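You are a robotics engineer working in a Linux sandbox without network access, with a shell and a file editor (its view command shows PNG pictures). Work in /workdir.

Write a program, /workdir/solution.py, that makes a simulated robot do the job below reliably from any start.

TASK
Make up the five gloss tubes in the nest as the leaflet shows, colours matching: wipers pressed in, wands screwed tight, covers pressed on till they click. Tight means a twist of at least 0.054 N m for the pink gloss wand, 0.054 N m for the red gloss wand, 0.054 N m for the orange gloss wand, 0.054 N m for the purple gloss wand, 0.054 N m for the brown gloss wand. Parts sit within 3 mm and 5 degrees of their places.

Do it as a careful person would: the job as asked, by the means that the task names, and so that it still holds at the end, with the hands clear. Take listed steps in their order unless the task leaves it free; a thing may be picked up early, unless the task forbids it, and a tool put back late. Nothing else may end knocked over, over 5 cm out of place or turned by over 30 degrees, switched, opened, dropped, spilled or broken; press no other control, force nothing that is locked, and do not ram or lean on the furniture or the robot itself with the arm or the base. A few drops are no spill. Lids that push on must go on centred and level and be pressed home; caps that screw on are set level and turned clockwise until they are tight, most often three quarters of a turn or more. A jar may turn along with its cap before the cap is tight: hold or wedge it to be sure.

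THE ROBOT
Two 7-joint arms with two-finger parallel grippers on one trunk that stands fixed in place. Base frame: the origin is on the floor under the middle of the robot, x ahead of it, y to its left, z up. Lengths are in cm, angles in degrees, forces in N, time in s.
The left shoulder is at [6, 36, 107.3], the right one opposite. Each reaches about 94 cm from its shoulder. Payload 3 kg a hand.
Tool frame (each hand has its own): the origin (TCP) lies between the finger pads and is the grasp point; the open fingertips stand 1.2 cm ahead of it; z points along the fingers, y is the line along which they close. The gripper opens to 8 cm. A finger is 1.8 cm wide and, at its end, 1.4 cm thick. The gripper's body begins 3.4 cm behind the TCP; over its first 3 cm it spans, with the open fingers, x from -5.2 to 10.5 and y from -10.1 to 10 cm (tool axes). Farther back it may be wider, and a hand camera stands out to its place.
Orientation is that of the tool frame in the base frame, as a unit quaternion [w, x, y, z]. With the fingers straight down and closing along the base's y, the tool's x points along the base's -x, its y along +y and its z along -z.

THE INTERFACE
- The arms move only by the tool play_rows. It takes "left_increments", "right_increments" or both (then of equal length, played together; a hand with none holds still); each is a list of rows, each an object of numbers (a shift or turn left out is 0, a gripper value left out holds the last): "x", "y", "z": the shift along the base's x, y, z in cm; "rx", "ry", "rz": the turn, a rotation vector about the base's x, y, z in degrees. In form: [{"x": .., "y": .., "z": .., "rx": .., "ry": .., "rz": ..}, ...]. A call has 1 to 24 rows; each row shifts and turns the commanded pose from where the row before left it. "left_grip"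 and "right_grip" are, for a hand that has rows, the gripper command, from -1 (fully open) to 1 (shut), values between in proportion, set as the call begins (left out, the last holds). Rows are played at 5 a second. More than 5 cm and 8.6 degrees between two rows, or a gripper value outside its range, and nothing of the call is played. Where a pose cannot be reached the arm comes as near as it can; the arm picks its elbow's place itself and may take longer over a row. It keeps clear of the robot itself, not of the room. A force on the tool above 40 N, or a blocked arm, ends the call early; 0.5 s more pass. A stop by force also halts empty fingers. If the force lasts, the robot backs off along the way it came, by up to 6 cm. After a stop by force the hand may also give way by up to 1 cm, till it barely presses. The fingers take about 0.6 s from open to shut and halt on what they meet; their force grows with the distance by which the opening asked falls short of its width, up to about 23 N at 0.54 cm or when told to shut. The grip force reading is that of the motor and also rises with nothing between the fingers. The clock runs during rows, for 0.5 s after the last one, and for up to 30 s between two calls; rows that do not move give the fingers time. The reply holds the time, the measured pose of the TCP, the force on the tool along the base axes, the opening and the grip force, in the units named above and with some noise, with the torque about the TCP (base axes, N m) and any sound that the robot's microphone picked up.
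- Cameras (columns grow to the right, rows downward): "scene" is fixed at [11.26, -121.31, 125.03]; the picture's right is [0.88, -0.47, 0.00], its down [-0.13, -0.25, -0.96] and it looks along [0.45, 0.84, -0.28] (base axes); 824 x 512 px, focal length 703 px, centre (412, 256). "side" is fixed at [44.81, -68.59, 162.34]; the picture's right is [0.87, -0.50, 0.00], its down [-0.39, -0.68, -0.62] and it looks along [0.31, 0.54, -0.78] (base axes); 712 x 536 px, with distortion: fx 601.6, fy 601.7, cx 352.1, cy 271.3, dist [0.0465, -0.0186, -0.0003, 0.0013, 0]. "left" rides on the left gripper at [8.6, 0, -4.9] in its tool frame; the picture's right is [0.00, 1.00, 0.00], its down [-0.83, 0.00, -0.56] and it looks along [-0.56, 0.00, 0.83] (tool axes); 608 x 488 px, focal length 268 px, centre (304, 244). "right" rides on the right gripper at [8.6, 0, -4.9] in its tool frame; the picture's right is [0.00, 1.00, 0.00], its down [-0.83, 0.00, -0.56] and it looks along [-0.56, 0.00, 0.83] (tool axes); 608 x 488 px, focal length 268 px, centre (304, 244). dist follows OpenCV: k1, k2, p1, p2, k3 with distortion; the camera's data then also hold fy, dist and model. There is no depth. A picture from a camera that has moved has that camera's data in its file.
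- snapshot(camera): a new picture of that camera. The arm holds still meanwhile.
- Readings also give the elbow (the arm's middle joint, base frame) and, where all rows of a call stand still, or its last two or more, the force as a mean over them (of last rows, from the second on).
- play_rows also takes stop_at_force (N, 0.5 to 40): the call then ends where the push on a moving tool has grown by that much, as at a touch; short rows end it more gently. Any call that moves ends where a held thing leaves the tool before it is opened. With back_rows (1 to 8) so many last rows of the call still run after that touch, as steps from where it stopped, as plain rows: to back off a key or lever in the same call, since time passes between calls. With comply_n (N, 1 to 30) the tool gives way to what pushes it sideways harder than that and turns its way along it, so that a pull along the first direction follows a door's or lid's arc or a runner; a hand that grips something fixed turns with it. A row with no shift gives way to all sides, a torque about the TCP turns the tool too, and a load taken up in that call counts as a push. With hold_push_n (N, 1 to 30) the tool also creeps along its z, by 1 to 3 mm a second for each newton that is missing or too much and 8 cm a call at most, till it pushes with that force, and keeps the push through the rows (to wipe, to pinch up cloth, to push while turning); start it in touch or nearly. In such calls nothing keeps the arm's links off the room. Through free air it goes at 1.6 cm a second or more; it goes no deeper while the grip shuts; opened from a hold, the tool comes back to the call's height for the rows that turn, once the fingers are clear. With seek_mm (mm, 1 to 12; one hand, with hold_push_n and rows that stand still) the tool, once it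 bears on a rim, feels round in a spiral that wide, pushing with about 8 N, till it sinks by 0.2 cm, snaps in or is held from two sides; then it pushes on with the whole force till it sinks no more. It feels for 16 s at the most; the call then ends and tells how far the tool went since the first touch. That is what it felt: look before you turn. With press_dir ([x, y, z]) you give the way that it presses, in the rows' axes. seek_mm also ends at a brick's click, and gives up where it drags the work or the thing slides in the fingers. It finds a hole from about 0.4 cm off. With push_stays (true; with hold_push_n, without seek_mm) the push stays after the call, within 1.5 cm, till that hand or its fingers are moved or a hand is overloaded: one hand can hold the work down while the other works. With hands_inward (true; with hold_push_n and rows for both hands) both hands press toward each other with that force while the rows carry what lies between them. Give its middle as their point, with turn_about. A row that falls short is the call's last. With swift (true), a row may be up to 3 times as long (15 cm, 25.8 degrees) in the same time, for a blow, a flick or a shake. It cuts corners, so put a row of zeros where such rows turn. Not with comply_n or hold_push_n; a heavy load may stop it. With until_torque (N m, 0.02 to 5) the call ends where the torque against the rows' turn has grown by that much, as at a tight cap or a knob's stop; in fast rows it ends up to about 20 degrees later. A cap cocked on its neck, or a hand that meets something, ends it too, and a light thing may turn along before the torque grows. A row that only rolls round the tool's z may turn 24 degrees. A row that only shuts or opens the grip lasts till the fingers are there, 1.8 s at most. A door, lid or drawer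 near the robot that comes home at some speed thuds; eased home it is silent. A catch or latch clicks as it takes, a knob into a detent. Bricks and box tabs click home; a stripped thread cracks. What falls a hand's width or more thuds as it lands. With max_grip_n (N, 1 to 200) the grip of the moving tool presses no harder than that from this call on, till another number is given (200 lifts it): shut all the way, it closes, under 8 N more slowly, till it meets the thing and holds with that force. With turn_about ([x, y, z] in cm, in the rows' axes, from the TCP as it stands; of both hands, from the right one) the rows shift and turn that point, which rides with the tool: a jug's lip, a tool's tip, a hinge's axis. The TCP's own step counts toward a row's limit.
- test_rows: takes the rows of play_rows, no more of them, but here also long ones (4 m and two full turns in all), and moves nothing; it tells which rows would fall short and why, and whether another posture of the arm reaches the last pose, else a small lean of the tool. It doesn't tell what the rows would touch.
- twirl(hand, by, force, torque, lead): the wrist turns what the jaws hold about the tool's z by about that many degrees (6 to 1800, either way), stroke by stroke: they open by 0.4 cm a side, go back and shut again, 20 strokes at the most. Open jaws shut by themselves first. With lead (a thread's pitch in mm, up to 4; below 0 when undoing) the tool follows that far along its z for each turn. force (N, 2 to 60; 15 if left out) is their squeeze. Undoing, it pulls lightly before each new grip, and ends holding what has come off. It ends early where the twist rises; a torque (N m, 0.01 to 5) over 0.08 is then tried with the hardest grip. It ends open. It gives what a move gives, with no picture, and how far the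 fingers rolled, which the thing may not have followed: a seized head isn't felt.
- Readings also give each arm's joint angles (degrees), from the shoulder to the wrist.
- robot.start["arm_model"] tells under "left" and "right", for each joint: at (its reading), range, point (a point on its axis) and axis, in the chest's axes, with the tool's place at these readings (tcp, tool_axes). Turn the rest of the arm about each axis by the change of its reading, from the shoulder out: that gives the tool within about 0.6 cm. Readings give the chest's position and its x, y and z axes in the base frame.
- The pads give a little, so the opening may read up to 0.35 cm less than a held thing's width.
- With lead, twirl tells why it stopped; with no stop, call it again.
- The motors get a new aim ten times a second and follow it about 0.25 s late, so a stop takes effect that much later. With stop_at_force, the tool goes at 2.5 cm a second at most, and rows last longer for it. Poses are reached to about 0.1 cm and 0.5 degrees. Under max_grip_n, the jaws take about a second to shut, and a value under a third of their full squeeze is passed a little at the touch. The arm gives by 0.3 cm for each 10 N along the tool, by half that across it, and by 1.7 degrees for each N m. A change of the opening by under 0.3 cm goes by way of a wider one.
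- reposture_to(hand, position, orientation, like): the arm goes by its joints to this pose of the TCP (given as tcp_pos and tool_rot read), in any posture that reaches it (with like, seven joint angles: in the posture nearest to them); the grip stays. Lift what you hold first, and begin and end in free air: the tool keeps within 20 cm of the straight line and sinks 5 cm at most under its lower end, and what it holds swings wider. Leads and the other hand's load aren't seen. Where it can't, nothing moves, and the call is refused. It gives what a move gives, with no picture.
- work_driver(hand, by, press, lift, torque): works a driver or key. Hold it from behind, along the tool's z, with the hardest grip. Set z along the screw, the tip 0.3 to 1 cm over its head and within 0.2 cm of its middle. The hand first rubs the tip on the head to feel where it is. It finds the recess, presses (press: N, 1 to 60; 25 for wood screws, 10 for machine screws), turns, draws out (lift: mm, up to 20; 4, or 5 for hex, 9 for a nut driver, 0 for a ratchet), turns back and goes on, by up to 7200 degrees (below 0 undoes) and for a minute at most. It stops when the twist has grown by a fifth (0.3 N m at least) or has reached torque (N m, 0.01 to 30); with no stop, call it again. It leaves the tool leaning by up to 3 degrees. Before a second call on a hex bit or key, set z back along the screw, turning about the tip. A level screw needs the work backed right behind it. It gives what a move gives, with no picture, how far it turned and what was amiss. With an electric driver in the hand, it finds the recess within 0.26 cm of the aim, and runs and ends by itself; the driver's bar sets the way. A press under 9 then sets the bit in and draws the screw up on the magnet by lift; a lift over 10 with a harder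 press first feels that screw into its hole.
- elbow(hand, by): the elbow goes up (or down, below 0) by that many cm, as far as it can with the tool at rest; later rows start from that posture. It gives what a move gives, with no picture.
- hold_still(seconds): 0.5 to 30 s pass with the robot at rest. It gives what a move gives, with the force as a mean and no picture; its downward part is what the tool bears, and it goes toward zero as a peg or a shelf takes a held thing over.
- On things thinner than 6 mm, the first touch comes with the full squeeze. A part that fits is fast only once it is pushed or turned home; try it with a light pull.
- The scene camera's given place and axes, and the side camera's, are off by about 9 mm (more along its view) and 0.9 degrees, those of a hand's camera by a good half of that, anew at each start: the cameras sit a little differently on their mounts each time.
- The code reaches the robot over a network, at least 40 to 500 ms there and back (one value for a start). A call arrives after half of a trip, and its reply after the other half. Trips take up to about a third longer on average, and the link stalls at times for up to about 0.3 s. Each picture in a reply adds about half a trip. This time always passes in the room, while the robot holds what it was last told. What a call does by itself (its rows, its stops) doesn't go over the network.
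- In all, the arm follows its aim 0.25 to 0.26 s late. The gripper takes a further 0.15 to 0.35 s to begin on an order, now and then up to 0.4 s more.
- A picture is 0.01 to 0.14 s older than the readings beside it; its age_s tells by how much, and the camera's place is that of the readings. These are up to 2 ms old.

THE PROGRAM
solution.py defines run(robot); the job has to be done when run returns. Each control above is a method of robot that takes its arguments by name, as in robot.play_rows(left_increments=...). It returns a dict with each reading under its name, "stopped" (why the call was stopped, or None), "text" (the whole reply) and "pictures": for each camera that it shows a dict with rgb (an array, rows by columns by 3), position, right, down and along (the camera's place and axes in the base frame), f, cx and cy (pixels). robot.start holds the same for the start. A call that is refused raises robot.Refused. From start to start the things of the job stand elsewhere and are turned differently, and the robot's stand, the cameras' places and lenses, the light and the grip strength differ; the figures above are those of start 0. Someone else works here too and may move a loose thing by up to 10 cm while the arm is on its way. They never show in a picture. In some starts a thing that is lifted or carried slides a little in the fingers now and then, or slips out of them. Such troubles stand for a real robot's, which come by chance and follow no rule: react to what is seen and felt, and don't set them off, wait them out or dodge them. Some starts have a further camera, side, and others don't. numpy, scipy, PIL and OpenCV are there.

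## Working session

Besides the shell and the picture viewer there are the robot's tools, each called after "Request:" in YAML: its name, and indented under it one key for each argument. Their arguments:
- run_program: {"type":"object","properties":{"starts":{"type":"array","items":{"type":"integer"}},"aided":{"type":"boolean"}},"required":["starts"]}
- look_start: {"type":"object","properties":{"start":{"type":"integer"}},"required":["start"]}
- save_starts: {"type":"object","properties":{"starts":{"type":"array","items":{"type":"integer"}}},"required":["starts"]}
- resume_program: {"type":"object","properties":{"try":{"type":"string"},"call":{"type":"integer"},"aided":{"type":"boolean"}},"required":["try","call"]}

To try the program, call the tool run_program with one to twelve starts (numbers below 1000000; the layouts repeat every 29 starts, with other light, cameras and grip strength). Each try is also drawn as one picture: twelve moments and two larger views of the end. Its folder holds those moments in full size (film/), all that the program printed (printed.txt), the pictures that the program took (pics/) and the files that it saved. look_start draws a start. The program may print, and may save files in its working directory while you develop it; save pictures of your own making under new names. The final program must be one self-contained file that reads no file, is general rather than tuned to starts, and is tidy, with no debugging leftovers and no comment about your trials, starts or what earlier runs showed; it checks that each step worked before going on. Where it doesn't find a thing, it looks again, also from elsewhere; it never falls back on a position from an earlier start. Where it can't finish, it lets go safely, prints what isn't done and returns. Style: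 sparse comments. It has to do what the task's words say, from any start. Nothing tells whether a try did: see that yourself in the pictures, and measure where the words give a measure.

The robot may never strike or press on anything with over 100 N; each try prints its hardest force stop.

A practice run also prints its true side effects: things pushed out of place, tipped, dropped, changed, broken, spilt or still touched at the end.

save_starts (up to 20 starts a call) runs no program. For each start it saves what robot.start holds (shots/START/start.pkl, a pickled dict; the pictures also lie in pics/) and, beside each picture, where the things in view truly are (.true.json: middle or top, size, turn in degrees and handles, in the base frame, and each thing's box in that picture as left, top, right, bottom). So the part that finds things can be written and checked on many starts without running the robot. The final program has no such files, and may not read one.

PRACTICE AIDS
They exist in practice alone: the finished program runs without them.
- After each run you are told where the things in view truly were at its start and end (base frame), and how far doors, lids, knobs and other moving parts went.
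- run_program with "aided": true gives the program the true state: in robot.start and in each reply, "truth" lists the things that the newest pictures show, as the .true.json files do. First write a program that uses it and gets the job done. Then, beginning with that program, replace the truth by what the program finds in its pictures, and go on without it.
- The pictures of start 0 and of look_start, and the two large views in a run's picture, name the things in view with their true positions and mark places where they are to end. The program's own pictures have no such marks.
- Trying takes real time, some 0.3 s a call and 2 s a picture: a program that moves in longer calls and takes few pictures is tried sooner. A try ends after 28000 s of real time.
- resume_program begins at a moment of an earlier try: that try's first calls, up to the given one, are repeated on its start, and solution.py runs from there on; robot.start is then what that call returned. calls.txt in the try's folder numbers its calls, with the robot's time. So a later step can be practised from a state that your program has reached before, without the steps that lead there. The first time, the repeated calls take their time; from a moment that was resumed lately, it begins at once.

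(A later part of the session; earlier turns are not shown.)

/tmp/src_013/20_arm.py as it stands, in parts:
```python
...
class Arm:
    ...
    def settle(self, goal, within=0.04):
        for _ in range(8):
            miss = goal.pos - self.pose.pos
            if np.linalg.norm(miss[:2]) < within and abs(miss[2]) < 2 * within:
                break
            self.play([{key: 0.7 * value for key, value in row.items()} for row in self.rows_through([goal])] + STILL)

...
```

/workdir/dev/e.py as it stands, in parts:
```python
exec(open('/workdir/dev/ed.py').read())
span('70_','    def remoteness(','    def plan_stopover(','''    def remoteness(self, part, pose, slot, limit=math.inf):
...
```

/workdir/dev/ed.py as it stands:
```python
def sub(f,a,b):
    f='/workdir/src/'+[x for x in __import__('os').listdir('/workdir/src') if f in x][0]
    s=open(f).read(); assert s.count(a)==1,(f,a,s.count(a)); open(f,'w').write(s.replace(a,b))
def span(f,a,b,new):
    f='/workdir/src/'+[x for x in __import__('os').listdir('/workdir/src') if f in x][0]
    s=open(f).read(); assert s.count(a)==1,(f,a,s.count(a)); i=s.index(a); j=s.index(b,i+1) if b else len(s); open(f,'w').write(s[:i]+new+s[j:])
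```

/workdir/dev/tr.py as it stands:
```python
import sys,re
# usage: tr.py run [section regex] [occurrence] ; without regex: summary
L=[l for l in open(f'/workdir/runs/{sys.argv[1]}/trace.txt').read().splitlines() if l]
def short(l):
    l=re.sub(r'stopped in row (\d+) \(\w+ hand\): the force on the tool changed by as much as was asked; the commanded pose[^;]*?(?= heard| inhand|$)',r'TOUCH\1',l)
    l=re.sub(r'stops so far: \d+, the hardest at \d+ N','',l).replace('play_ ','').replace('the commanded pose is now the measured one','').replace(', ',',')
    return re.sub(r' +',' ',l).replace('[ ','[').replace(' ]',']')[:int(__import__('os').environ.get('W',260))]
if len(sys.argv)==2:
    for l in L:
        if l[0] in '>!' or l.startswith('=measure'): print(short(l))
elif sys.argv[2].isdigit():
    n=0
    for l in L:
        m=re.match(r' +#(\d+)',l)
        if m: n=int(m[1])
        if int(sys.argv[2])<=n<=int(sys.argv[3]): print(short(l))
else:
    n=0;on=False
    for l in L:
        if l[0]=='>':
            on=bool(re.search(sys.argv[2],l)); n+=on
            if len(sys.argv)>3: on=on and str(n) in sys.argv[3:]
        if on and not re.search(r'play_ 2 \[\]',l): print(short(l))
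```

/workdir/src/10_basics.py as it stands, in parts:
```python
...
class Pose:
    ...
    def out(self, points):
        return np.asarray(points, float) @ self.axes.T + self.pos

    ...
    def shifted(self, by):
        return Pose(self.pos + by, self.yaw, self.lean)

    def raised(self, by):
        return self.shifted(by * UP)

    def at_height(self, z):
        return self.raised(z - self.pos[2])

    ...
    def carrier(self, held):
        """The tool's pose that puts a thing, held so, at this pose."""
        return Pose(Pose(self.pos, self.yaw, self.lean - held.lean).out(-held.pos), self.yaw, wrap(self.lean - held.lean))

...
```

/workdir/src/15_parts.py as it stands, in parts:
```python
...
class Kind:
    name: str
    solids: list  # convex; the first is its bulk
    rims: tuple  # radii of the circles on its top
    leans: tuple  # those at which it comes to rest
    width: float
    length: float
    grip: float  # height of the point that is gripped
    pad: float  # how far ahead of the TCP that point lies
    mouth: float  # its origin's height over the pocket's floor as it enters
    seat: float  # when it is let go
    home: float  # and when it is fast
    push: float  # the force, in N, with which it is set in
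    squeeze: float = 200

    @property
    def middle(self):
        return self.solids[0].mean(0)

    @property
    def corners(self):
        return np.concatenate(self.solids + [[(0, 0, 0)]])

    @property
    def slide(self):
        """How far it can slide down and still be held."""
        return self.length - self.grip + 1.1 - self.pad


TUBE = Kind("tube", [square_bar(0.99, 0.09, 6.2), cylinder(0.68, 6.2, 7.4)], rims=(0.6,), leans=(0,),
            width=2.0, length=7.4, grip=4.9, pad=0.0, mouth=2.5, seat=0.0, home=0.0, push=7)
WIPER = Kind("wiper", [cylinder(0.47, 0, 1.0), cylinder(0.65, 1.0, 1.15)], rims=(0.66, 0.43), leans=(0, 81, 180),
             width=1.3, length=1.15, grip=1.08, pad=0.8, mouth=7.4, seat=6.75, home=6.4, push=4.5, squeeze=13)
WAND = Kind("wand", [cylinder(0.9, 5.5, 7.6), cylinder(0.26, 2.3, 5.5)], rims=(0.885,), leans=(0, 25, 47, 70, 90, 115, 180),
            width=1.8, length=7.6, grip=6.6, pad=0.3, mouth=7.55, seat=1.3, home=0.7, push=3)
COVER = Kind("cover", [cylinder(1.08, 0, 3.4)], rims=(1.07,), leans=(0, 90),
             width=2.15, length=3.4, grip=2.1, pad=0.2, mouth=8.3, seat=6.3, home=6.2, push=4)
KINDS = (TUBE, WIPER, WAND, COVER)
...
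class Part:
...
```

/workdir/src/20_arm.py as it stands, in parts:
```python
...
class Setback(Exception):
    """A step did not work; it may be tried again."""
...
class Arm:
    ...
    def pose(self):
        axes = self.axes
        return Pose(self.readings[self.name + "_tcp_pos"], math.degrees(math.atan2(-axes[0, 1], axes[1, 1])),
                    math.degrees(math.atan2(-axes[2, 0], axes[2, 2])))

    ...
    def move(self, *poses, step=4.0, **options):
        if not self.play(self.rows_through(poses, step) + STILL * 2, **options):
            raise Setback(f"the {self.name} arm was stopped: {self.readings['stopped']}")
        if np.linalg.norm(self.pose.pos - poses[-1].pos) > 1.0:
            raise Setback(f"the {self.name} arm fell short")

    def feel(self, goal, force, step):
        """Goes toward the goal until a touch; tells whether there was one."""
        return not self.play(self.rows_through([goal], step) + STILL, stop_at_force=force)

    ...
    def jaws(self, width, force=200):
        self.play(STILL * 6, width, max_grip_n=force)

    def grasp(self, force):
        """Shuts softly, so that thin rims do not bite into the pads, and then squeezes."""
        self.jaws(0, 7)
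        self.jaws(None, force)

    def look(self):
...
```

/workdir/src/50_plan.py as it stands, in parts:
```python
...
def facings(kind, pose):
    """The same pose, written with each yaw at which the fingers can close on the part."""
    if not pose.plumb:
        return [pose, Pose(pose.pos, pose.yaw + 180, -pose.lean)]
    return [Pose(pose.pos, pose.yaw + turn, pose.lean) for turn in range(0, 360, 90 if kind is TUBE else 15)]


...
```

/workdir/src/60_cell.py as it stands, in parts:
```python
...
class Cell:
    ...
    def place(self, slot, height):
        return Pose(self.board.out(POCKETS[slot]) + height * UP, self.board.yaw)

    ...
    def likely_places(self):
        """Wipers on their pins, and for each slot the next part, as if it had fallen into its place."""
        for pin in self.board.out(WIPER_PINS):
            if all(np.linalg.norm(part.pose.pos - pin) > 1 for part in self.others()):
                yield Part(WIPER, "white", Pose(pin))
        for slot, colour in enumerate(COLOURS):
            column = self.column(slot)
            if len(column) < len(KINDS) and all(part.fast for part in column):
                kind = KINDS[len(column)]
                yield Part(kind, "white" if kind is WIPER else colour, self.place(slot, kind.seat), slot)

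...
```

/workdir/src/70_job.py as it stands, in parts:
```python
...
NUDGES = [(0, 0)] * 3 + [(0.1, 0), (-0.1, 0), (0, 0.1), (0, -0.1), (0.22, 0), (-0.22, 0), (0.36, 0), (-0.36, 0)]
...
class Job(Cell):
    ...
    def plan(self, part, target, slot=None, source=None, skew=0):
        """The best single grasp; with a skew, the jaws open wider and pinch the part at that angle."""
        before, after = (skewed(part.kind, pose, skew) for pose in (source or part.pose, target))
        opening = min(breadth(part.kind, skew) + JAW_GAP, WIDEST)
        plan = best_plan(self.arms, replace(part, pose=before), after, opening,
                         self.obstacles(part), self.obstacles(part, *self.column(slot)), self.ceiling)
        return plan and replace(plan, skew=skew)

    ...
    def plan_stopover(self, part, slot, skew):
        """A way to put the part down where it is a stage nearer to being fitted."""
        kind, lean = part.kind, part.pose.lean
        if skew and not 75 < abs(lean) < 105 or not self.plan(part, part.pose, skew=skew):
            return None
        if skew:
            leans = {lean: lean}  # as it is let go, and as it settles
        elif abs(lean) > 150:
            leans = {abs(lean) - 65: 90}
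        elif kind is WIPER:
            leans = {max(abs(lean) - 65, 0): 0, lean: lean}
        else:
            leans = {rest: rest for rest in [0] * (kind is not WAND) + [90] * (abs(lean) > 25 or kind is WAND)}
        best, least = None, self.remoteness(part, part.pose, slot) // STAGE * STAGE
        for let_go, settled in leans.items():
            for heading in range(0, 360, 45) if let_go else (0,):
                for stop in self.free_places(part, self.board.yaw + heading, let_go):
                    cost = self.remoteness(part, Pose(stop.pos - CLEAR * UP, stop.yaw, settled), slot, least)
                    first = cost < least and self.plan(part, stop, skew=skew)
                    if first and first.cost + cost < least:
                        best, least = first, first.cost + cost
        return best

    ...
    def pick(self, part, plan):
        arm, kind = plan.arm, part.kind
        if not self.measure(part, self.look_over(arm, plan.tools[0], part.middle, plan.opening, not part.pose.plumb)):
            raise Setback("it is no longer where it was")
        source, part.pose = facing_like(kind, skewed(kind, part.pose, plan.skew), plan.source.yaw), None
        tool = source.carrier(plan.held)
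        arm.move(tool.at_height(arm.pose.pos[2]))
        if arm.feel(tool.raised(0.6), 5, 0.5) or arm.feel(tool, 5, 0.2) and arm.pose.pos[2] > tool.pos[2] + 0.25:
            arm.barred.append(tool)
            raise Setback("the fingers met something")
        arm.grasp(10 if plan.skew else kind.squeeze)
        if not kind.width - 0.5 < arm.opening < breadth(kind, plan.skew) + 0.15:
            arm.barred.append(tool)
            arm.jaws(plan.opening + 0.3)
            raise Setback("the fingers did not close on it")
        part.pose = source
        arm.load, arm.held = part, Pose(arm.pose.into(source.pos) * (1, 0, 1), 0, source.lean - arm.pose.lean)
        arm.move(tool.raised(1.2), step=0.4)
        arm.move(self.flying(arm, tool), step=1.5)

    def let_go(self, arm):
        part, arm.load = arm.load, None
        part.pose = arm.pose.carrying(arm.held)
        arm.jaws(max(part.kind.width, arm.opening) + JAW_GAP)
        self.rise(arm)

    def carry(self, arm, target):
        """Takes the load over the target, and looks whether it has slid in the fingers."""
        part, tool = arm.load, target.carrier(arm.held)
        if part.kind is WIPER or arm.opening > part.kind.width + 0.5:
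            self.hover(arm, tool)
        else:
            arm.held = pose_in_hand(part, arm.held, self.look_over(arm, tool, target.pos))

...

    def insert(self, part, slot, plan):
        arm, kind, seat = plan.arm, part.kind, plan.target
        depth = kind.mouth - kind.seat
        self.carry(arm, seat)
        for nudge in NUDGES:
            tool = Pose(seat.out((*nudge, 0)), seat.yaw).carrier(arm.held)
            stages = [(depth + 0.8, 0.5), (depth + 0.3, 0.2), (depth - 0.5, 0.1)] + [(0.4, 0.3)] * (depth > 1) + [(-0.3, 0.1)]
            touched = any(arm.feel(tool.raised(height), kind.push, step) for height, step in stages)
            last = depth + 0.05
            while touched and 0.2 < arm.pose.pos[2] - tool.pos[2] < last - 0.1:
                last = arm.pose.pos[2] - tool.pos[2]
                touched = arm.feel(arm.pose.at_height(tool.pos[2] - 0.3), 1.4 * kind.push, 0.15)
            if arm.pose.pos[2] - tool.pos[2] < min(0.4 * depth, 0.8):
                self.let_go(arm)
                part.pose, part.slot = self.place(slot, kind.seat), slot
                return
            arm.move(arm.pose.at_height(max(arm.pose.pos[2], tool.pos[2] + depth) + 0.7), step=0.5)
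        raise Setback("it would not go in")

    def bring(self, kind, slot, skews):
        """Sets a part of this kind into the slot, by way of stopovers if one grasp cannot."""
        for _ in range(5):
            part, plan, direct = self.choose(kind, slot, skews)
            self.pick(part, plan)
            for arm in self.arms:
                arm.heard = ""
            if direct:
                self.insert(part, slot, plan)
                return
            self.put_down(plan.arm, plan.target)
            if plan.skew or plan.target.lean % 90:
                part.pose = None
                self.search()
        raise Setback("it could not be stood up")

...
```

```bash
cd /workdir && cat > /tmp/e1.py <<'EOF'
exec(open('/workdir/dev/ed.py').read())
sub('15_', "    squeeze: float = 200\n", "")
sub('15_', "push=4.5, squeeze=13)", "push=3.2)")
sub('15_', "    leans: tuple  # those at which it comes to rest\n", "    leans: tuple  # those at which it comes to rest\n    facets: int  # the step between the yaws at which it is gripped\n")
sub('15_', "rims=(0.6,), leans=(0,),\n            width", "rims=(0.6,), leans=(0,),\n            facets=90, width")
sub('15_', "leans=(0, 81, 180),\n             width", "leans=(0, 81, 180),\n             facets=45, width")
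sub('15_', "115, 180),\n            width", "115, 180),\n            facets=15, width")
sub('15_', "leans=(0, 90),\n             width", "leans=(0, 90),\n             facets=15, width")
sub('50_', "range(0, 360, 90 if kind is TUBE else 15)", "range(0, 360, kind.facets)")
sub('60_', 'yield Part(WIPER, "white", Pose(pin))', 'yield Part(WIPER, "white", Pose(pin, self.board.yaw))')
sub('20_', '''    def grasp(self, force):
        """Shuts softly, so that thin rims do not bite into the pads, and then squeezes."""
        self.jaws(0, 7)
        self.jaws(None, force)
''', '''    def grasp(self, force=200):
        """Shuts softly, so that thin rims do not bite into the pads, and then squeezes."""
        self.jaws(0, 7)
        self.jaws(None, force)
''')
sub('20_', '''    def feel(self, goal, force, step):''', '''    def settle(self, goal, point):
        """Takes up the pose anew until the arm's scatter leaves this point of the tool where it should be."""
        for attempt in range(10):
            if np.linalg.norm((self.pose.out(point) - goal.out(point)) * (1, 1, 0.5)) < 0.06 + 0.005 * attempt:
                break
            self.move(goal.shifted((0.1, 0.1, 0.2)), goal)

    def feel(self, goal, force, step):''')
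sub('70_', '''        arm.grasp(10 if plan.skew else kind.squeeze)
''', '''        if kind is WIPER:
            arm.settle(tool.at_height(max(tool.pos[2], arm.aim[2])), plan.held.pos)
        arm.grasp(10 if plan.skew else 200)
''')
sub('20_', "def grasp(self, force=200):", "def grasp(self, force):")
span('70_', "    def insert(self, part, slot, plan):", "    def bring(", '''    def lower(self, arm, tool, kind):
        """Lowers the load through the mouth of its slot; tells whether it went in."""
        depth = kind.mouth - kind.seat
        over = tool.raised(depth + 0.25)
        if arm.feel(over.raised(0.55), kind.push, 0.5) or arm.feel(over, kind.push, 0.2):
            return False
        arm.settle(over, arm.held.pos)
        stages = [(depth - 0.4, 0.06)] + [(0.4, 0.3)] * (depth > 1) + [(-0.3, 0.1)]
        touched, last = any(arm.feel(tool.raised(height), kind.push, step) for height, step in stages), depth
        while touched and 0.2 < arm.pose.pos[2] - tool.pos[2] < last - 0.1:
            last = arm.pose.pos[2] - tool.pos[2]
            touched = arm.feel(arm.pose.at_height(tool.pos[2] - 0.3), kind.push + 2, 0.15)
        return arm.pose.pos[2] - tool.pos[2] < min(0.4 * depth, 0.8)

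    def insert(self, part, slot, plan):
        arm, kind, seat = plan.arm, part.kind, plan.target
        self.carry(arm, seat)
        for nudge in NUDGES:
            tool = Pose(seat.out((*nudge, 0)), seat.yaw).carrier(arm.held)
            if self.lower(arm, tool, kind):
                self.let_go(arm)
                part.pose, part.slot = self.place(slot, kind.seat), slot
                return
            arm.move(arm.pose.at_height(max(arm.pose.pos[2], tool.pos[2] + kind.mouth - kind.seat) + 0.7), step=0.5)
        raise Setback("it would not go in")

''')
EOF
python /tmp/e1.py; W=170 python dev/tr.py 017_start1 'insert white' 0 2>/dev/null | head -30; ls runs | grep 017
```

```text
017_start58
017_start59
017_start63
017_start67
017_start69
017_start72
017_start76
017_start78
017_start80
017_start81
017_start82
017_start86
```

```bash
cd /workdir && cat src/*.py dev/tail.py > solution.py && python -c "import solution"
```

```text
(no output)
```

Request:
run_program:
  starts: [12,42,16,17,19,54,55,27,5,8,11,14]
  aided: true

```text
start 12: the program ran to its end; ended at 3193 s after 1536 calls; force stops 0; side effects: none; picture: runs/028_start12/film.png
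truly, at the start (base frame, cm): pink gloss tube middle [47.6, -9.5, 79.6], turned 164.0 degrees; red gloss tube middle [43.6, 37.7, 78.7], turned -133.0 degrees; orange gloss tube middle [65.6, 7.7, 79.6], turned -169.0 degrees; purple gloss tube middle [64.9, 13.6, 79.6], turned 164.0 degrees; brown gloss tube middle [48.6, 13.2, 79.6], turned -42.0 degrees; wiper middle [45.5, 28.5, 77.7], turned 90.0 degrees; pink gloss wand middle [60.5, -22.5, 80.2], turned 90.0 degrees; pink cover middle [49.5, -4.9, 77.6], turned -82.0 degrees; wiper middle [50.5, 28.5, 77.7], turned 90.0 degrees; red gloss wand middle [45.5, -22.5, 80.2], turned 90.0 degrees; red cover middle [43.3, -39.7, 76.7], turned -155.0 degrees; wiper middle [55.5, 28.5, 77.7], turned 90.0 degrees; orange gloss wand middle [65.5, -22.5, 80.2], turned 90.0 degrees; orange cover middle [44.0, -14.9, 77.6], turned 71.0 degrees; wiper middle [60.5, 28.5, 77.7], turned 90.0 degrees; purple gloss wand middle [50.5, -22.5, 80.2], turned 90.0 degrees
truly, at the end (base frame, cm): pink gloss tube middle [57.5, 9.0, 80.4], turned 90.0 degrees; red gloss tube middle [57.5, 4.0, 80.4], turned 180.0 degrees; orange gloss tube middle [57.5, -1.0, 80.4], turned 180.0 degrees; purple gloss tube middle [57.5, -6.0, 80.4], turned 178.0 degrees; brown gloss tube middle [57.5, -11.0, 80.4], turned -92.0 degrees; wiper middle [57.5, 9.0, 83.7], turned 89.0 degrees; pink gloss wand middle [57.5, 9.0, 81.2], turned 120.0 degrees; pink cover middle [57.5, 9.0, 84.6], turned -6.0 degrees; wiper middle [57.5, -11.0, 83.7], turned 87.0 degrees; red gloss wand middle [57.5, 4.0, 81.2], turned 120.0 degrees; red cover middle [57.5, 4.0, 84.6], turned -125.0 degrees; wiper middle [57.5, -6.0, 83.7], turned 87.0 degrees; orange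 gloss wand middle [57.5, -1.0, 81.2], turned 120.0 degrees; orange cover middle [47.6, -9.2, 77.6], turned -128.0 degrees; wiper middle [57.5, -1.0, 83.7], turned 89.0 degrees; purple gloss wand middle [57.5, -6.0, 81.2], turned 119.0 degrees
purple cover: no hand can get at it
orange cover: the fingers did not close on it
purple cover: no hand can get at it
orange cover: it would not go in
purple cover: no hand can get at it
orange cover: it would not go in
purple cover: no hand can get at it
orange cover: it would not go in
Not done: orange cover, purple cover.
fast 44334 cpu 110

start 42: the program ran to its end; ended at 2528 s after 1341 calls; force stops 0; side effects: none; picture: runs/028_start42/film.png
truly, at the start (base frame, cm): pink gloss tube middle [37.8, 7.5, 79.6], turned -68.0 degrees; red gloss tube middle [56.4, 12.4, 79.6], turned 21.0 degrees; orange gloss tube middle [62.4, -9.3, 79.6], turned 43.0 degrees; purple gloss tube middle [37.3, 2.0, 79.6], turned 178.0 degrees; brown gloss tube middle [52.4, 10.0, 79.6], turned 172.0 degrees; wiper middle [40.5, 23.5, 77.7], turned 90.0 degrees; pink gloss wand middle [55.5, -27.5, 80.2], turned 90.0 degrees; pink cover middle [41.3, -18.1, 77.6], turned -53.0 degrees; wiper middle [45.5, 23.5, 77.7], turned 90.0 degrees; red gloss wand middle [40.5, -27.5, 80.2], turned 90.0 degrees; red cover middle [36.8, -24.6, 77.6], turned 88.0 degrees; wiper middle [50.5, 23.5, 77.7], turned 90.0 degrees; orange gloss wand middle [60.5, -27.5, 80.2], turned 90.0 degrees; orange cover middle [44.7, -6.3, 77.6], turned 67.0 degrees; wiper middle [55.5, 23.5, 77.7], turned 90.0 degrees; purple gloss wand middle [45.5, -27.5, 80.2], turned 90.0 degrees
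truly, at the end (base frame, cm): pink gloss tube middle [52.6, 4.0, 80.4], turned -90.0 degrees; red gloss tube middle [52.6, -1.0, 80.4], turned 0.0 degrees; orange gloss tube middle [52.6, -6.0, 80.4], turned 90.0 degrees; purple gloss tube middle [52.5, -11.0, 80.4], turned 179.0 degrees; brown gloss tube middle [52.5, -16.0, 80.4], turned 179.0 degrees; wiper middle [52.6, -6.0, 83.7], turned 91.0 degrees; pink gloss wand middle [52.6, 4.0, 81.2], turned 120.0 degrees; pink cover middle [52.6, 4.0, 84.6], turned -24.0 degrees; wiper middle [52.5, -11.0, 83.7], turned 88.0 degrees; red gloss wand middle [52.6, -1.0, 81.2], turned 105.0 degrees; red cover middle [52.6, -1.0, 84.6], turned 73.0 degrees; wiper middle [52.5, -16.0, 83.7], turned 79.0 degrees; orange gloss wand middle [52.6, -6.0, 81.2], turned 120.0 degrees; orange cover middle [52.6, -6.0, 84.6], turned 143.0 degrees; wiper middle [52.6, -1.0, 83.7], turned 92.0 degrees; purple gloss wand middle [52.5, -11.0, 81.2], turned 134.0 degrees
red wand: it does not get tight
All five tubes are made up.
fast 44444 cpu 91

start 16: the program ran to its end; ended at 1965 s after 950 calls; force stops 0; side effects: none; picture: runs/028_start16/film.png
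truly, at the start (base frame, cm): pink gloss tube middle [48.5, 28.7, 79.6], turned 103.0 degrees; red gloss tube middle [37.1, 12.9, 78.7], turned -53.0 degrees; orange gloss tube middle [64.0, 21.6, 79.6], turned -15.0 degrees; purple gloss tube middle [65.2, -5.9, 79.6], turned 25.0 degrees; brown gloss tube middle [59.7, 38.5, 79.6], turned 156.0 degrees; wiper middle [45.5, 33.5, 77.7], turned 90.0 degrees; pink gloss wand middle [60.5, -17.5, 80.2], turned 90.0 degrees; pink cover middle [60.5, -28.8, 77.6], turned -175.0 degrees; wiper middle [50.5, 33.5, 77.7], turned 90.0 degrees; red gloss wand middle [45.5, -17.5, 80.2], turned 90.0 degrees; red cover middle [79.6, -27.4, 76.7], turned 79.0 degrees; wiper middle [55.5, 33.5, 77.7], turned 90.0 degrees; orange gloss wand middle [65.5, -17.5, 80.2], turned 90.0 degrees; orange cover middle [60.4, -21.9, 77.6], turned -85.0 degrees; wiper middle [60.5, 33.5, 77.7], turned 90.0 degrees; purple gloss wand middle [50.5, -17.5, 80.2], turned 90.0 degrees
truly, at the end (base frame, cm): pink gloss tube middle [57.5, 14.0, 80.4], turned 90.0 degrees; red gloss tube middle [57.5, 9.0, 80.4], turned -90.0 degrees; orange gloss tube middle [57.5, 4.0, 80.4], turned 0.0 degrees; purple gloss tube middle [57.4, -1.0, 80.4], turned 88.0 degrees; brown gloss tube middle [57.5, -6.0, 80.4], turned 90.0 degrees; wiper middle [57.5, 14.0, 83.7], turned 91.0 degrees; pink gloss wand middle [57.5, 14.0, 81.2], turned 120.0 degrees; pink cover middle [57.5, 14.0, 84.6], turned -163.0 degrees; wiper middle [57.5, -6.0, 83.7], turned 91.0 degrees; red gloss wand middle [57.5, 9.0, 81.2], turned 105.0 degrees; red cover middle [57.5, 9.0, 84.6], turned 138.0 degrees; wiper middle [57.4, -1.0, 83.7], turned 89.0 degrees; orange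 gloss wand middle [57.5, 4.0, 81.2], turned 135.0 degrees; orange cover middle [57.5, 4.0, 84.6], turned -84.0 degrees; wiper middle [57.5, 4.0, 83.7], turned 89.0 degrees; purple gloss wand middle [57.4, -1.0, 81.2], turned 118.0 degrees
All five tubes are made up.
fast 44444 cpu 89

start 17: the program ran to its end; ended at 2023 s after 948 calls; force stops 0; side effects: none; picture: runs/028_start17/film.png
truly, at the start (base frame, cm): pink gloss tube middle [65.6, 1.5, 79.6], turned 103.0 degrees; red gloss tube middle [57.1, 6.4, 79.6], turned 138.0 degrees; orange gloss tube middle [46.9, -13.1, 79.6], turned -2.0 degrees; purple gloss tube middle [65.6, -20.4, 79.6], turned -176.0 degrees; brown gloss tube middle [69.5, -6.4, 79.6], turned 89.0 degrees; wiper middle [45.5, 18.5, 77.7], turned 90.0 degrees; pink gloss wand middle [60.5, -32.5, 80.2], turned 90.0 degrees; pink cover middle [77.4, -39.9, 76.7], turned -101.0 degrees; wiper middle [50.5, 18.5, 77.7], turned 90.0 degrees; red gloss wand middle [45.5, -32.5, 80.2], turned 90.0 degrees; red cover middle [51.3, -27.6, 77.6], turned -142.0 degrees; wiper middle [55.5, 18.5, 77.7], turned 90.0 degrees; orange gloss wand middle [65.5, -32.5, 80.2], turned 90.0 degrees; orange cover middle [54.5, -51.3, 76.7], turned 180.0 degrees; wiper middle [60.5, 18.5, 77.7], turned 90.0 degrees; purple gloss wand middle [50.5, -32.5, 80.2], turned 90.0 degrees
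truly, at the end (base frame, cm): pink gloss tube middle [57.5, -1.0, 80.4], turned 89.0 degrees; red gloss tube middle [57.5, -5.9, 80.4], turned 90.0 degrees; orange gloss tube middle [57.5, -11.0, 80.4], turned 90.0 degrees; purple gloss tube middle [57.5, -16.0, 80.4], turned -90.0 degrees; brown gloss tube middle [57.5, -21.0, 80.4], turned 179.0 degrees; wiper middle [57.5, -16.0, 83.7], turned 90.0 degrees; pink gloss wand middle [57.5, -1.0, 81.2], turned 119.0 degrees; pink cover middle [57.5, -1.0, 84.6], turned -42.0 degrees; wiper middle [57.5, -11.0, 83.7], turned 91.0 degrees; red gloss wand middle [57.5, -5.9, 81.2], turned 120.0 degrees; red cover middle [57.5, -5.9, 84.6], turned -154.0 degrees; wiper middle [57.5, -21.0, 83.7], turned 47.0 degrees; orange gloss wand middle [57.5, -11.0, 81.2], turned 120.0 degrees; orange cover middle [57.5, -11.0, 84.6], turned -135.0 degrees; wiper middle [57.5, -5.9, 83.7], turned 129.0 degrees; purple gloss wand middle [57.5, -16.0, 81.2], turned 105.0 degrees
All five tubes are made up.
fast 44444 cpu 88

start 19: the program ran to its end; ended at 2534 s after 1253 calls; force stops 0; side effects: none; picture: runs/028_start19/film.png
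truly, at the start (base frame, cm): pink gloss tube middle [50.7, 9.0, 79.6], turned 94.0 degrees; red gloss tube middle [50.3, -10.4, 79.6], turned -6.0 degrees; orange gloss tube middle [44.8, 5.0, 79.6], turned 53.0 degrees; purple gloss tube middle [40.3, -4.2, 79.6], turned 52.0 degrees; brown gloss tube middle [43.9, 0.4, 79.6], turned 110.0 degrees; wiper middle [45.5, 28.5, 77.7], turned 90.0 degrees; pink gloss wand middle [60.5, -22.5, 80.2], turned 90.0 degrees; pink cover middle [40.6, -9.8, 77.6], turned 138.0 degrees; wiper middle [50.5, 28.5, 77.7], turned 90.0 degrees; red gloss wand middle [45.5, -22.5, 80.2], turned 90.0 degrees; red cover middle [64.9, -2.7, 77.6], turned 83.0 degrees; wiper middle [55.5, 28.5, 77.7], turned 90.0 degrees; orange gloss wand middle [65.5, -22.5, 80.2], turned 90.0 degrees; orange cover middle [57.0, -17.5, 77.6], turned 60.0 degrees; wiper middle [60.5, 28.5, 77.7], turned 90.0 degrees; purple gloss wand middle [50.5, -22.5, 80.2], turned 90.0 degrees
truly, at the end (base frame, cm): pink gloss tube middle [57.5, 9.0, 80.4], turned 180.0 degrees; red gloss tube middle [57.5, 4.0, 80.4], turned -1.0 degrees; orange gloss tube middle [57.5, -1.0, 80.4], turned 88.0 degrees; purple gloss tube middle [57.5, -6.0, 80.4], turned 90.0 degrees; brown gloss tube middle [57.5, -11.0, 80.4], turned 90.0 degrees; wiper middle [57.5, 9.0, 83.7], turned 92.0 degrees; pink gloss wand middle [57.5, 9.0, 81.2], turned 120.0 degrees; pink cover middle [57.5, 9.0, 84.6], turned 168.0 degrees; wiper middle [57.5, -11.0, 83.7], turned 91.0 degrees; red gloss wand middle [57.5, 4.0, 81.2], turned 119.0 degrees; red cover middle [57.5, 4.0, 84.6], turned 8.0 degrees; wiper middle [57.5, -6.0, 83.7], turned 91.0 degrees; orange gloss wand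 middle [57.5, -1.0, 81.2], turned 118.0 degrees; orange cover middle [57.0, -17.5, 77.6], turned 60.0 degrees; wiper middle [57.5, -1.0, 83.7], turned 88.0 degrees; purple gloss wand middle [57.5, -6.0, 81.2], turned 120.0 degrees
brown tube: it is no longer where it was
orange cover: no hand can get at it
orange cover: no hand can get at it
orange cover: no hand can get at it
orange cover: no hand can get at it
Not done: orange cover.
fast 44344 cpu 105

start 54: the program ran to its end; ended at 2168 s after 945 calls; force stops 0; side effects: none; picture: runs/028_start54/film.png
truly, at the start (base frame, cm): pink gloss tube middle [63.6, -15.9, 79.6], turned -33.0 degrees; red gloss tube middle [56.9, 5.4, 79.6], turned -95.0 degrees; orange gloss tube middle [49.0, -11.3, 79.6], turned 36.0 degrees; purple gloss tube middle [40.9, -5.4, 79.6], turned -76.0 degrees; brown gloss tube middle [46.2, -2.1, 79.6], turned 1.0 degrees; wiper middle [45.5, 18.5, 77.7], turned 90.0 degrees; pink gloss wand middle [60.5, -32.5, 80.2], turned 90.0 degrees; pink cover middle [67.8, -42.2, 77.6], turned 105.0 degrees; wiper middle [50.5, 18.5, 77.7], turned 90.0 degrees; red gloss wand middle [45.5, -32.5, 80.2], turned 90.0 degrees; red cover middle [40.9, -18.9, 77.6], turned 4.0 degrees; wiper middle [55.5, 18.5, 77.7], turned 90.0 degrees; orange gloss wand middle [65.5, -32.5, 80.2], turned 90.0 degrees; orange cover middle [37.8, -29.7, 76.1], turned -90.0 degrees; wiper middle [60.5, 18.5, 77.7], turned 90.0 degrees; purple gloss wand middle [50.5, -32.5, 80.2], turned 90.0 degrees
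truly, at the end (base frame, cm): pink gloss tube middle [57.5, -1.0, 80.4], turned -90.0 degrees; red gloss tube middle [57.5, -6.0, 80.4], turned -90.0 degrees; orange gloss tube middle [57.5, -11.0, 80.4], turned 0.0 degrees; purple gloss tube middle [57.5, -16.0, 80.4], turned -90.0 degrees; brown gloss tube middle [57.5, -21.0, 80.4], turned -1.0 degrees; wiper middle [57.5, -16.0, 83.7], turned 92.0 degrees; pink gloss wand middle [57.5, -1.0, 81.2], turned 120.0 degrees; pink cover middle [57.5, -1.0, 84.6], turned -150.0 degrees; wiper middle [57.5, -11.0, 83.7], turned 86.0 degrees; red gloss wand middle [57.5, -6.0, 81.2], turned 120.0 degrees; red cover middle [57.5, -6.0, 84.6], turned 19.0 degrees; wiper middle [57.5, -21.0, 83.7], turned 41.0 degrees; orange gloss wand middle [57.5, -11.0, 81.2], turned 120.0 degrees; orange cover middle [57.5, -11.0, 84.6], turned 17.0 degrees; wiper middle [57.5, -6.0, 83.7], turned 90.0 degrees; purple gloss wand middle [57.5, -16.0, 81.2], turned 105.0 degrees
All five tubes are made up.
fast 44444 cpu 89

start 55: the program did not end by itself; ended at 59 s after 55 calls; force stops 0; side effects: none; picture: runs/028_start55/film.png
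truly, at the start (base frame, cm): pink gloss tube middle [52.5, 18.3, 79.6], turned 135.0 degrees; red gloss tube middle [40.8, -4.0, 79.6], turned 107.0 degrees; orange gloss tube middle [45.2, -23.6, 79.6], turned -154.0 degrees; purple gloss tube middle [36.8, -9.7, 78.7], turned -52.0 degrees; brown gloss tube middle [47.9, -16.5, 79.6], turned -54.0 degrees; wiper middle [45.5, 13.5, 77.7], turned 90.0 degrees; pink gloss wand middle [60.5, -37.5, 80.2], turned 90.0 degrees; pink cover middle [63.9, -56.9, 76.7], turned -10.0 degrees; wiper middle [50.5, 13.5, 77.7], turned 90.0 degrees; red gloss wand middle [45.5, -37.5, 80.2], turned 90.0 degrees; red cover middle [36.4, -37.8, 76.7], turned -21.0 degrees; wiper middle [55.5, 13.5, 77.7], turned 90.0 degrees; orange gloss wand middle [65.5, -37.5, 80.2], turned 90.0 degrees; orange cover middle [45.2, -54.5, 76.7], turned -51.0 degrees; wiper middle [60.5, 13.5, 77.7], turned 90.0 degrees; purple gloss wand middle [50.5, -37.5, 80.2], turned 90.0 degrees
truly, at the end (base frame, cm): pink gloss tube middle [52.5, 18.3, 79.6], turned 135.0 degrees; red gloss tube middle [40.8, -4.0, 79.6], turned 107.0 degrees; orange gloss tube middle [45.2, -23.6, 79.6], turned -154.0 degrees; purple gloss tube middle [36.8, -9.7, 78.7], turned -52.0 degrees; brown gloss tube middle [47.9, -16.5, 79.6], turned -54.0 degrees; wiper middle [45.5, 13.5, 77.7], turned 90.0 degrees; pink gloss wand middle [60.5, -37.5, 80.2], turned 90.0 degrees; pink cover middle [63.9, -56.9, 76.7], turned -10.0 degrees; wiper middle [50.5, 13.5, 77.7], turned 90.0 degrees; red gloss wand middle [45.5, -37.5, 80.2], turned 90.0 degrees; red cover middle [36.4, -37.8, 76.7], turned -21.0 degrees; wiper middle [55.5, 13.5, 77.7], turned 90.0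 degrees; orange gloss wand middle [65.5, -37.5, 80.2], turned 90.0 degrees; orange cover middle [45.2, -54.5, 76.7], turned -51.0 degrees; wiper middle [60.5, 13.5, 77.7], turned 90.0 degrees; purple gloss wand middle [50.5, -37.5, 80.2], turned 90.0 degrees

start 27: the program ran to its end; ended at 1835 s after 892 calls; force stops 0; side effects: none; picture: runs/028_start27/film.png
truly, at the start (base frame, cm): pink gloss tube middle [57.4, 30.2, 79.6], turned 167.0 degrees; red gloss tube middle [44.6, 9.1, 79.6], turned 122.0 degrees; orange gloss tube middle [54.4, 40.9, 78.7], turned -47.0 degrees; purple gloss tube middle [45.2, 33.1, 79.6], turned -165.0 degrees; brown gloss tube middle [50.4, -5.9, 79.6], turned 148.0 degrees; wiper middle [50.5, 33.5, 77.7], turned 90.0 degrees; pink gloss wand middle [65.5, -17.5, 80.2], turned 90.0 degrees; pink cover middle [45.9, -6.8, 77.6], turned -32.0 degrees; wiper middle [55.5, 33.5, 77.7], turned 90.0 degrees; red gloss wand middle [50.5, -17.5, 80.2], turned 90.0 degrees; red cover middle [57.5, -30.4, 77.6], turned 160.0 degrees; wiper middle [60.5, 33.5, 77.7], turned 90.0 degrees; orange gloss wand middle [70.5, -17.5, 80.2], turned 90.0 degrees; orange cover middle [71.0, 6.8, 77.6], turned 43.0 degrees; wiper middle [65.5, 33.5, 77.7], turned 90.0 degrees; purple gloss wand middle [55.5, -17.5, 80.2], turned 90.0 degrees
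truly, at the end (base frame, cm): pink gloss tube middle [62.5, 14.0, 80.4], turned 89.0 degrees; red gloss tube middle [62.5, 9.0, 80.4], turned 88.0 degrees; orange gloss tube middle [62.5, 4.0, 80.4], turned -90.0 degrees; purple gloss tube middle [62.5, -1.0, 80.4], turned 179.0 degrees; brown gloss tube middle [62.5, -6.0, 80.4], turned 179.0 degrees; wiper middle [62.5, -6.0, 83.7], turned 89.0 degrees; pink gloss wand middle [62.5, 14.0, 81.2], turned 119.0 degrees; pink cover middle [62.5, 14.0, 84.6], turned -2.0 degrees; red gloss wand middle [62.5, 9.0, 81.2], turned 104.0 degrees; red cover middle [62.5, 9.0, 84.6], turned -169.0 degrees; wiper middle [62.5, 4.0, 83.7], turned 86.0 degrees; orange gloss wand middle [62.5, 4.0, 81.2], turned 120.0 degrees; orange cover middle [62.5, 4.0, 84.6], turned 133.0 degrees; wiper middle [62.5, 9.0, 83.7], turned 87.0 degrees; purple gloss wand middle [62.5, -1.0, 81.2], turned 119.0 degrees; purple cover middle [62.5, -1.0, 84.6], turned -31.0 degrees
All five tubes are made up.
fast 44444 cpu 84

start 5: the program ran to its end; ended at 2156 s after 1029 calls; force stops 0; side effects: none; picture: runs/028_start5/film.png
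truly, at the start (base frame, cm): pink gloss tube middle [45.8, -14.0, 79.6], turned -109.0 degrees; red gloss tube middle [33.0, -4.3, 78.7], turned -85.0 degrees; orange gloss tube middle [35.0, -27.8, 79.6], turned 32.0 degrees; purple gloss tube middle [36.1, -18.9, 79.6], turned 31.0 degrees; brown gloss tube middle [40.7, 8.7, 79.6], turned -94.0 degrees; wiper middle [40.5, 13.5, 77.7], turned 90.0 degrees; pink gloss wand middle [55.5, -37.5, 80.2], turned 90.0 degrees; pink cover middle [44.8, -27.1, 77.6], turned -159.0 degrees; wiper middle [45.5, 13.5, 77.7], turned 90.0 degrees; red gloss wand middle [40.5, -37.5, 80.2], turned 90.0 degrees; red cover middle [60.4, -23.2, 77.6], turned -171.0 degrees; wiper middle [50.5, 13.5, 77.7], turned 90.0 degrees; orange gloss wand middle [60.5, -37.5, 80.2], turned 90.0 degrees; orange cover middle [56.9, -50.6, 77.6], turned -152.0 degrees; wiper middle [55.5, 13.5, 77.7], turned 90.0 degrees; purple gloss wand middle [45.5, -37.5, 80.2], turned 90.0 degrees
truly, at the end (base frame, cm): pink gloss tube middle [52.6, -6.0, 80.4], turned 180.0 degrees; red gloss tube middle [52.5, -10.9, 80.4], turned -90.0 degrees; orange gloss tube middle [52.6, -15.9, 80.4], turned 0.0 degrees; purple gloss tube middle [52.5, -20.9, 80.4], turned 90.0 degrees; brown gloss tube middle [52.5, -25.9, 80.4], turned -90.0 degrees; wiper middle [52.6, -6.0, 83.7], turned 93.0 degrees; pink gloss wand middle [52.6, -6.0, 81.2], turned 120.0 degrees; pink cover middle [52.6, -6.0, 84.6], turned -171.0 degrees; wiper middle [52.6, -15.9, 83.7], turned 90.0 degrees; red gloss wand middle [52.5, -10.9, 81.2], turned 120.0 degrees; red cover middle [52.5, -10.9, 84.6], turned 98.0 degrees; wiper middle [52.5, -20.9, 83.7], turned 70.0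 degrees; orange gloss wand middle [52.6, -15.9, 81.2], turned 120.0 degrees; orange cover middle [52.6, -15.9, 84.6], turned -122.0 degrees; wiper middle [52.5, -25.9, 83.7], turned 47.0 degrees; purple gloss wand middle [52.5, -20.9, 81.2], turned 105.0 degrees
pink cover: the fingers did not close on it
All five tubes are made up.
fast 44444 cpu 93

start 8: the program did not end by itself; ended at 78 s after 55 calls; force stops 0; side effects: none; picture: runs/028_start8/film.png
truly, at the start (base frame, cm): pink gloss tube middle [54.5, -1.3, 79.6], turned -60.0 degrees; red gloss tube middle [72.6, -23.5, 79.6], turned 96.0 degrees; orange gloss tube middle [53.0, 17.4, 79.6], turned 168.0 degrees; purple gloss tube middle [50.0, -8.3, 79.6], turned -95.0 degrees; brown gloss tube middle [64.0, 23.1, 78.7], turned -176.0 degrees; wiper middle [50.5, 13.5, 77.7], turned 90.0 degrees; pink gloss wand middle [65.5, -37.5, 80.2], turned 90.0 degrees; pink cover middle [46.9, -26.7, 77.6], turned -45.0 degrees; wiper middle [55.5, 13.5, 77.7], turned 90.0 degrees; red gloss wand middle [50.5, -37.5, 80.2], turned 90.0 degrees; red cover middle [55.1, -55.4, 76.7], turned 1.0 degrees; wiper middle [60.5, 13.5, 77.7], turned 90.0 degrees; orange gloss wand middle [70.5, -37.5, 80.2], turned 90.0 degrees; orange cover middle [41.6, -32.7, 76.7], turned -148.0 degrees; wiper middle [65.5, 13.5, 77.7], turned 90.0 degrees; purple gloss wand middle [55.5, -37.5, 80.2], turned 90.0 degrees
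truly, at the end (base frame, cm): pink gloss tube middle [54.5, -1.3, 79.6], turned -60.0 degrees; red gloss tube middle [72.6, -23.5, 79.6], turned 96.0 degrees; orange gloss tube middle [53.0, 17.4, 79.6], turned 168.0 degrees; purple gloss tube middle [50.0, -8.3, 79.6], turned -95.0 degrees; brown gloss tube middle [64.0, 23.1, 78.7], turned -176.0 degrees; wiper middle [50.5, 13.5, 77.7], turned 90.0 degrees; pink gloss wand middle [65.5, -37.5, 80.2], turned 90.0 degrees; pink cover middle [46.9, -26.7, 77.6], turned -45.0 degrees; wiper middle [55.5, 13.5, 77.7], turned 90.0 degrees; red gloss wand middle [50.5, -37.5, 80.2], turned 90.0 degrees; red cover middle [55.1, -55.4, 76.7], turned 1.0 degrees; wiper middle [60.5, 13.5, 77.7], turned 90.0 degrees; orange gloss wand middle [70.5, -37.5, 80.2], turned 90.0 degrees; orange cover middle [41.6, -32.7, 76.7], turned -148.0 degrees; wiper middle [65.5, 13.5, 77.7], turned 90.0 degrees; purple gloss wand middle [55.5, -37.5, 80.2], turned 90.0 degrees

start 11: the program ran to its end; ended at 2108 s after 1059 calls; force stops 0; side effects: none; picture: runs/028_start11/film.png
truly, at the start (base frame, cm): pink gloss tube middle [51.9, 2.5, 78.7], turned -112.0 degrees; red gloss tube middle [73.3, 33.0, 79.6], turned -84.0 degrees; orange gloss tube middle [80.2, 17.4, 79.6], turned -105.0 degrees; purple gloss tube middle [62.1, 1.7, 79.6], turned -4.0 degrees; brown gloss tube middle [55.3, 23.7, 79.6], turned 138.0 degrees; wiper middle [60.5, 28.5, 77.7], turned 90.0 degrees; pink gloss wand middle [75.5, -22.5, 80.2], turned 90.0 degrees; pink cover middle [51.3, -3.7, 76.7], turned 118.0 degrees; wiper middle [65.5, 28.5, 77.7], turned 90.0 degrees; red gloss wand middle [60.5, -22.5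, 80.2], turned 90.0 degrees; red cover middle [72.2, -32.5, 77.6], turned 68.0 degrees; wiper middle [70.5, 28.5, 77.7], turned 90.0 degrees; orange gloss wand middle [80.5, -22.5, 80.2], turned 90.0 degrees; orange cover middle [64.6, -13.0, 77.6], turned -19.0 degrees; wiper middle [75.5, 28.5, 77.7], turned 90.0 degrees; purple gloss wand middle [65.5, -22.5, 80.2], turned 90.0 degrees
truly, at the end (base frame, cm): pink gloss tube middle [72.5, 9.0, 80.4], turned -90.0 degrees; red gloss tube middle [72.5, 4.0, 80.4], turned -91.0 degrees; orange gloss tube middle [72.5, -1.0, 80.4], turned 90.0 degrees; purple gloss tube middle [72.5, -6.0, 80.4], turned 0.0 degrees; brown gloss tube middle [72.5, -11.0, 80.4], turned 90.0 degrees; wiper middle [72.5, -6.0, 83.7], turned 89.0 degrees; pink gloss wand middle [72.5, 9.0, 81.2], turned 74.0 degrees; pink cover middle [72.5, 9.0, 84.6], turned 74.0 degrees; wiper middle [72.5, -1.0, 83.7], turned 67.0 degrees; red gloss wand middle [72.5, 4.0, 81.2], turned 89.0 degrees; red cover middle [72.5, 4.0, 84.6], turned 84.0 degrees; wiper middle [72.5, 4.0, 83.7], turned 89.0 degrees; orange gloss wand middle [72.5, -1.0, 81.2], turned 120.0 degrees; orange cover middle [72.5, -1.0, 84.6], turned -163.0 degrees; wiper middle [72.5, 9.0, 83.7], turned 134.0 degrees; purple gloss wand middle [72.5, -6.0, 81.2], turned 120.0 degrees
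orange tube: it slipped out of the fingers
orange cover: the fingers did not close on it
All five tubes are made up.
fast 44444 cpu 92

start 14: the program ran to its end; ended at 1971 s after 897 calls; force stops 0; side effects: none; picture: runs/028_start14/film.png
truly, at the start (base frame, cm): pink gloss tube middle [75.8, -8.0, 79.6], turned -21.0 degrees; red gloss tube middle [57.8, 4.4, 79.6], turned -21.0 degrees; orange gloss tube middle [53.6, 41.1, 76.0], turned -25.0 degrees; purple gloss tube middle [50.2, -5.2, 79.6], turned 128.0 degrees; brown gloss tube middle [52.0, 9.7, 79.6], turned 106.0 degrees; wiper middle [55.5, 28.5, 77.7], turned 90.0 degrees; pink gloss wand middle [70.5, -22.5, 80.2], turned 90.0 degrees; pink cover middle [46.6, -11.3, 76.7], turned 50.0 degrees; wiper middle [60.5, 28.5, 77.7], turned 90.0 degrees; red gloss wand middle [55.5, -22.5, 80.2], turned 90.0 degrees; red cover middle [51.3, -41.7, 76.7], turned -51.0 degrees; wiper middle [65.5, 28.5, 77.7], turned 90.0 degrees; orange gloss wand middle [75.5, -22.5, 80.2], turned 90.0 degrees; orange cover middle [80.9, -29.0, 77.6], turned 102.0 degrees; wiper middle [70.5, 28.5, 77.7], turned 90.0 degrees; purple gloss wand middle [60.5, -22.5, 80.2], turned 90.0 degrees
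truly, at the end (base frame, cm): pink gloss tube middle [67.5, 9.0, 80.4], turned -90.0 degrees; red gloss tube middle [67.5, 4.0, 80.4], turned -90.0 degrees; orange gloss tube middle [67.5, -1.0, 80.4], turned -90.0 degrees; purple gloss tube middle [67.5, -6.0, 80.4], turned 179.0 degrees; brown gloss tube middle [67.5, -11.0, 80.4], turned 89.0 degrees; wiper middle [67.5, -11.0, 83.7], turned 112.0 degrees; pink gloss wand middle [67.5, 9.0, 81.2], turned 104.0 degrees; pink cover middle [67.5, 9.0, 84.6], turned -10.0 degrees; wiper middle [67.5, -6.0, 83.7], turned 85.0 degrees; red gloss wand middle [67.5, 4.0, 81.2], turned 104.0 degrees; red cover middle [67.5, 4.0, 84.6], turned -21.0 degrees; wiper middle [67.5, -1.0, 83.7], turned 88.0 degrees; orange gloss wand middle [67.5, -1.0, 81.2], turned 119.0 degrees; orange cover middle [67.5, -1.0, 84.6], turned 12.0 degrees; wiper middle [67.5, 4.0, 83.7], turned 89.0 degrees; purple gloss wand middle [67.5, -6.0, 81.2], turned 116.0 degrees
All five tubes are made up.
fast 44444 cpu 83
```

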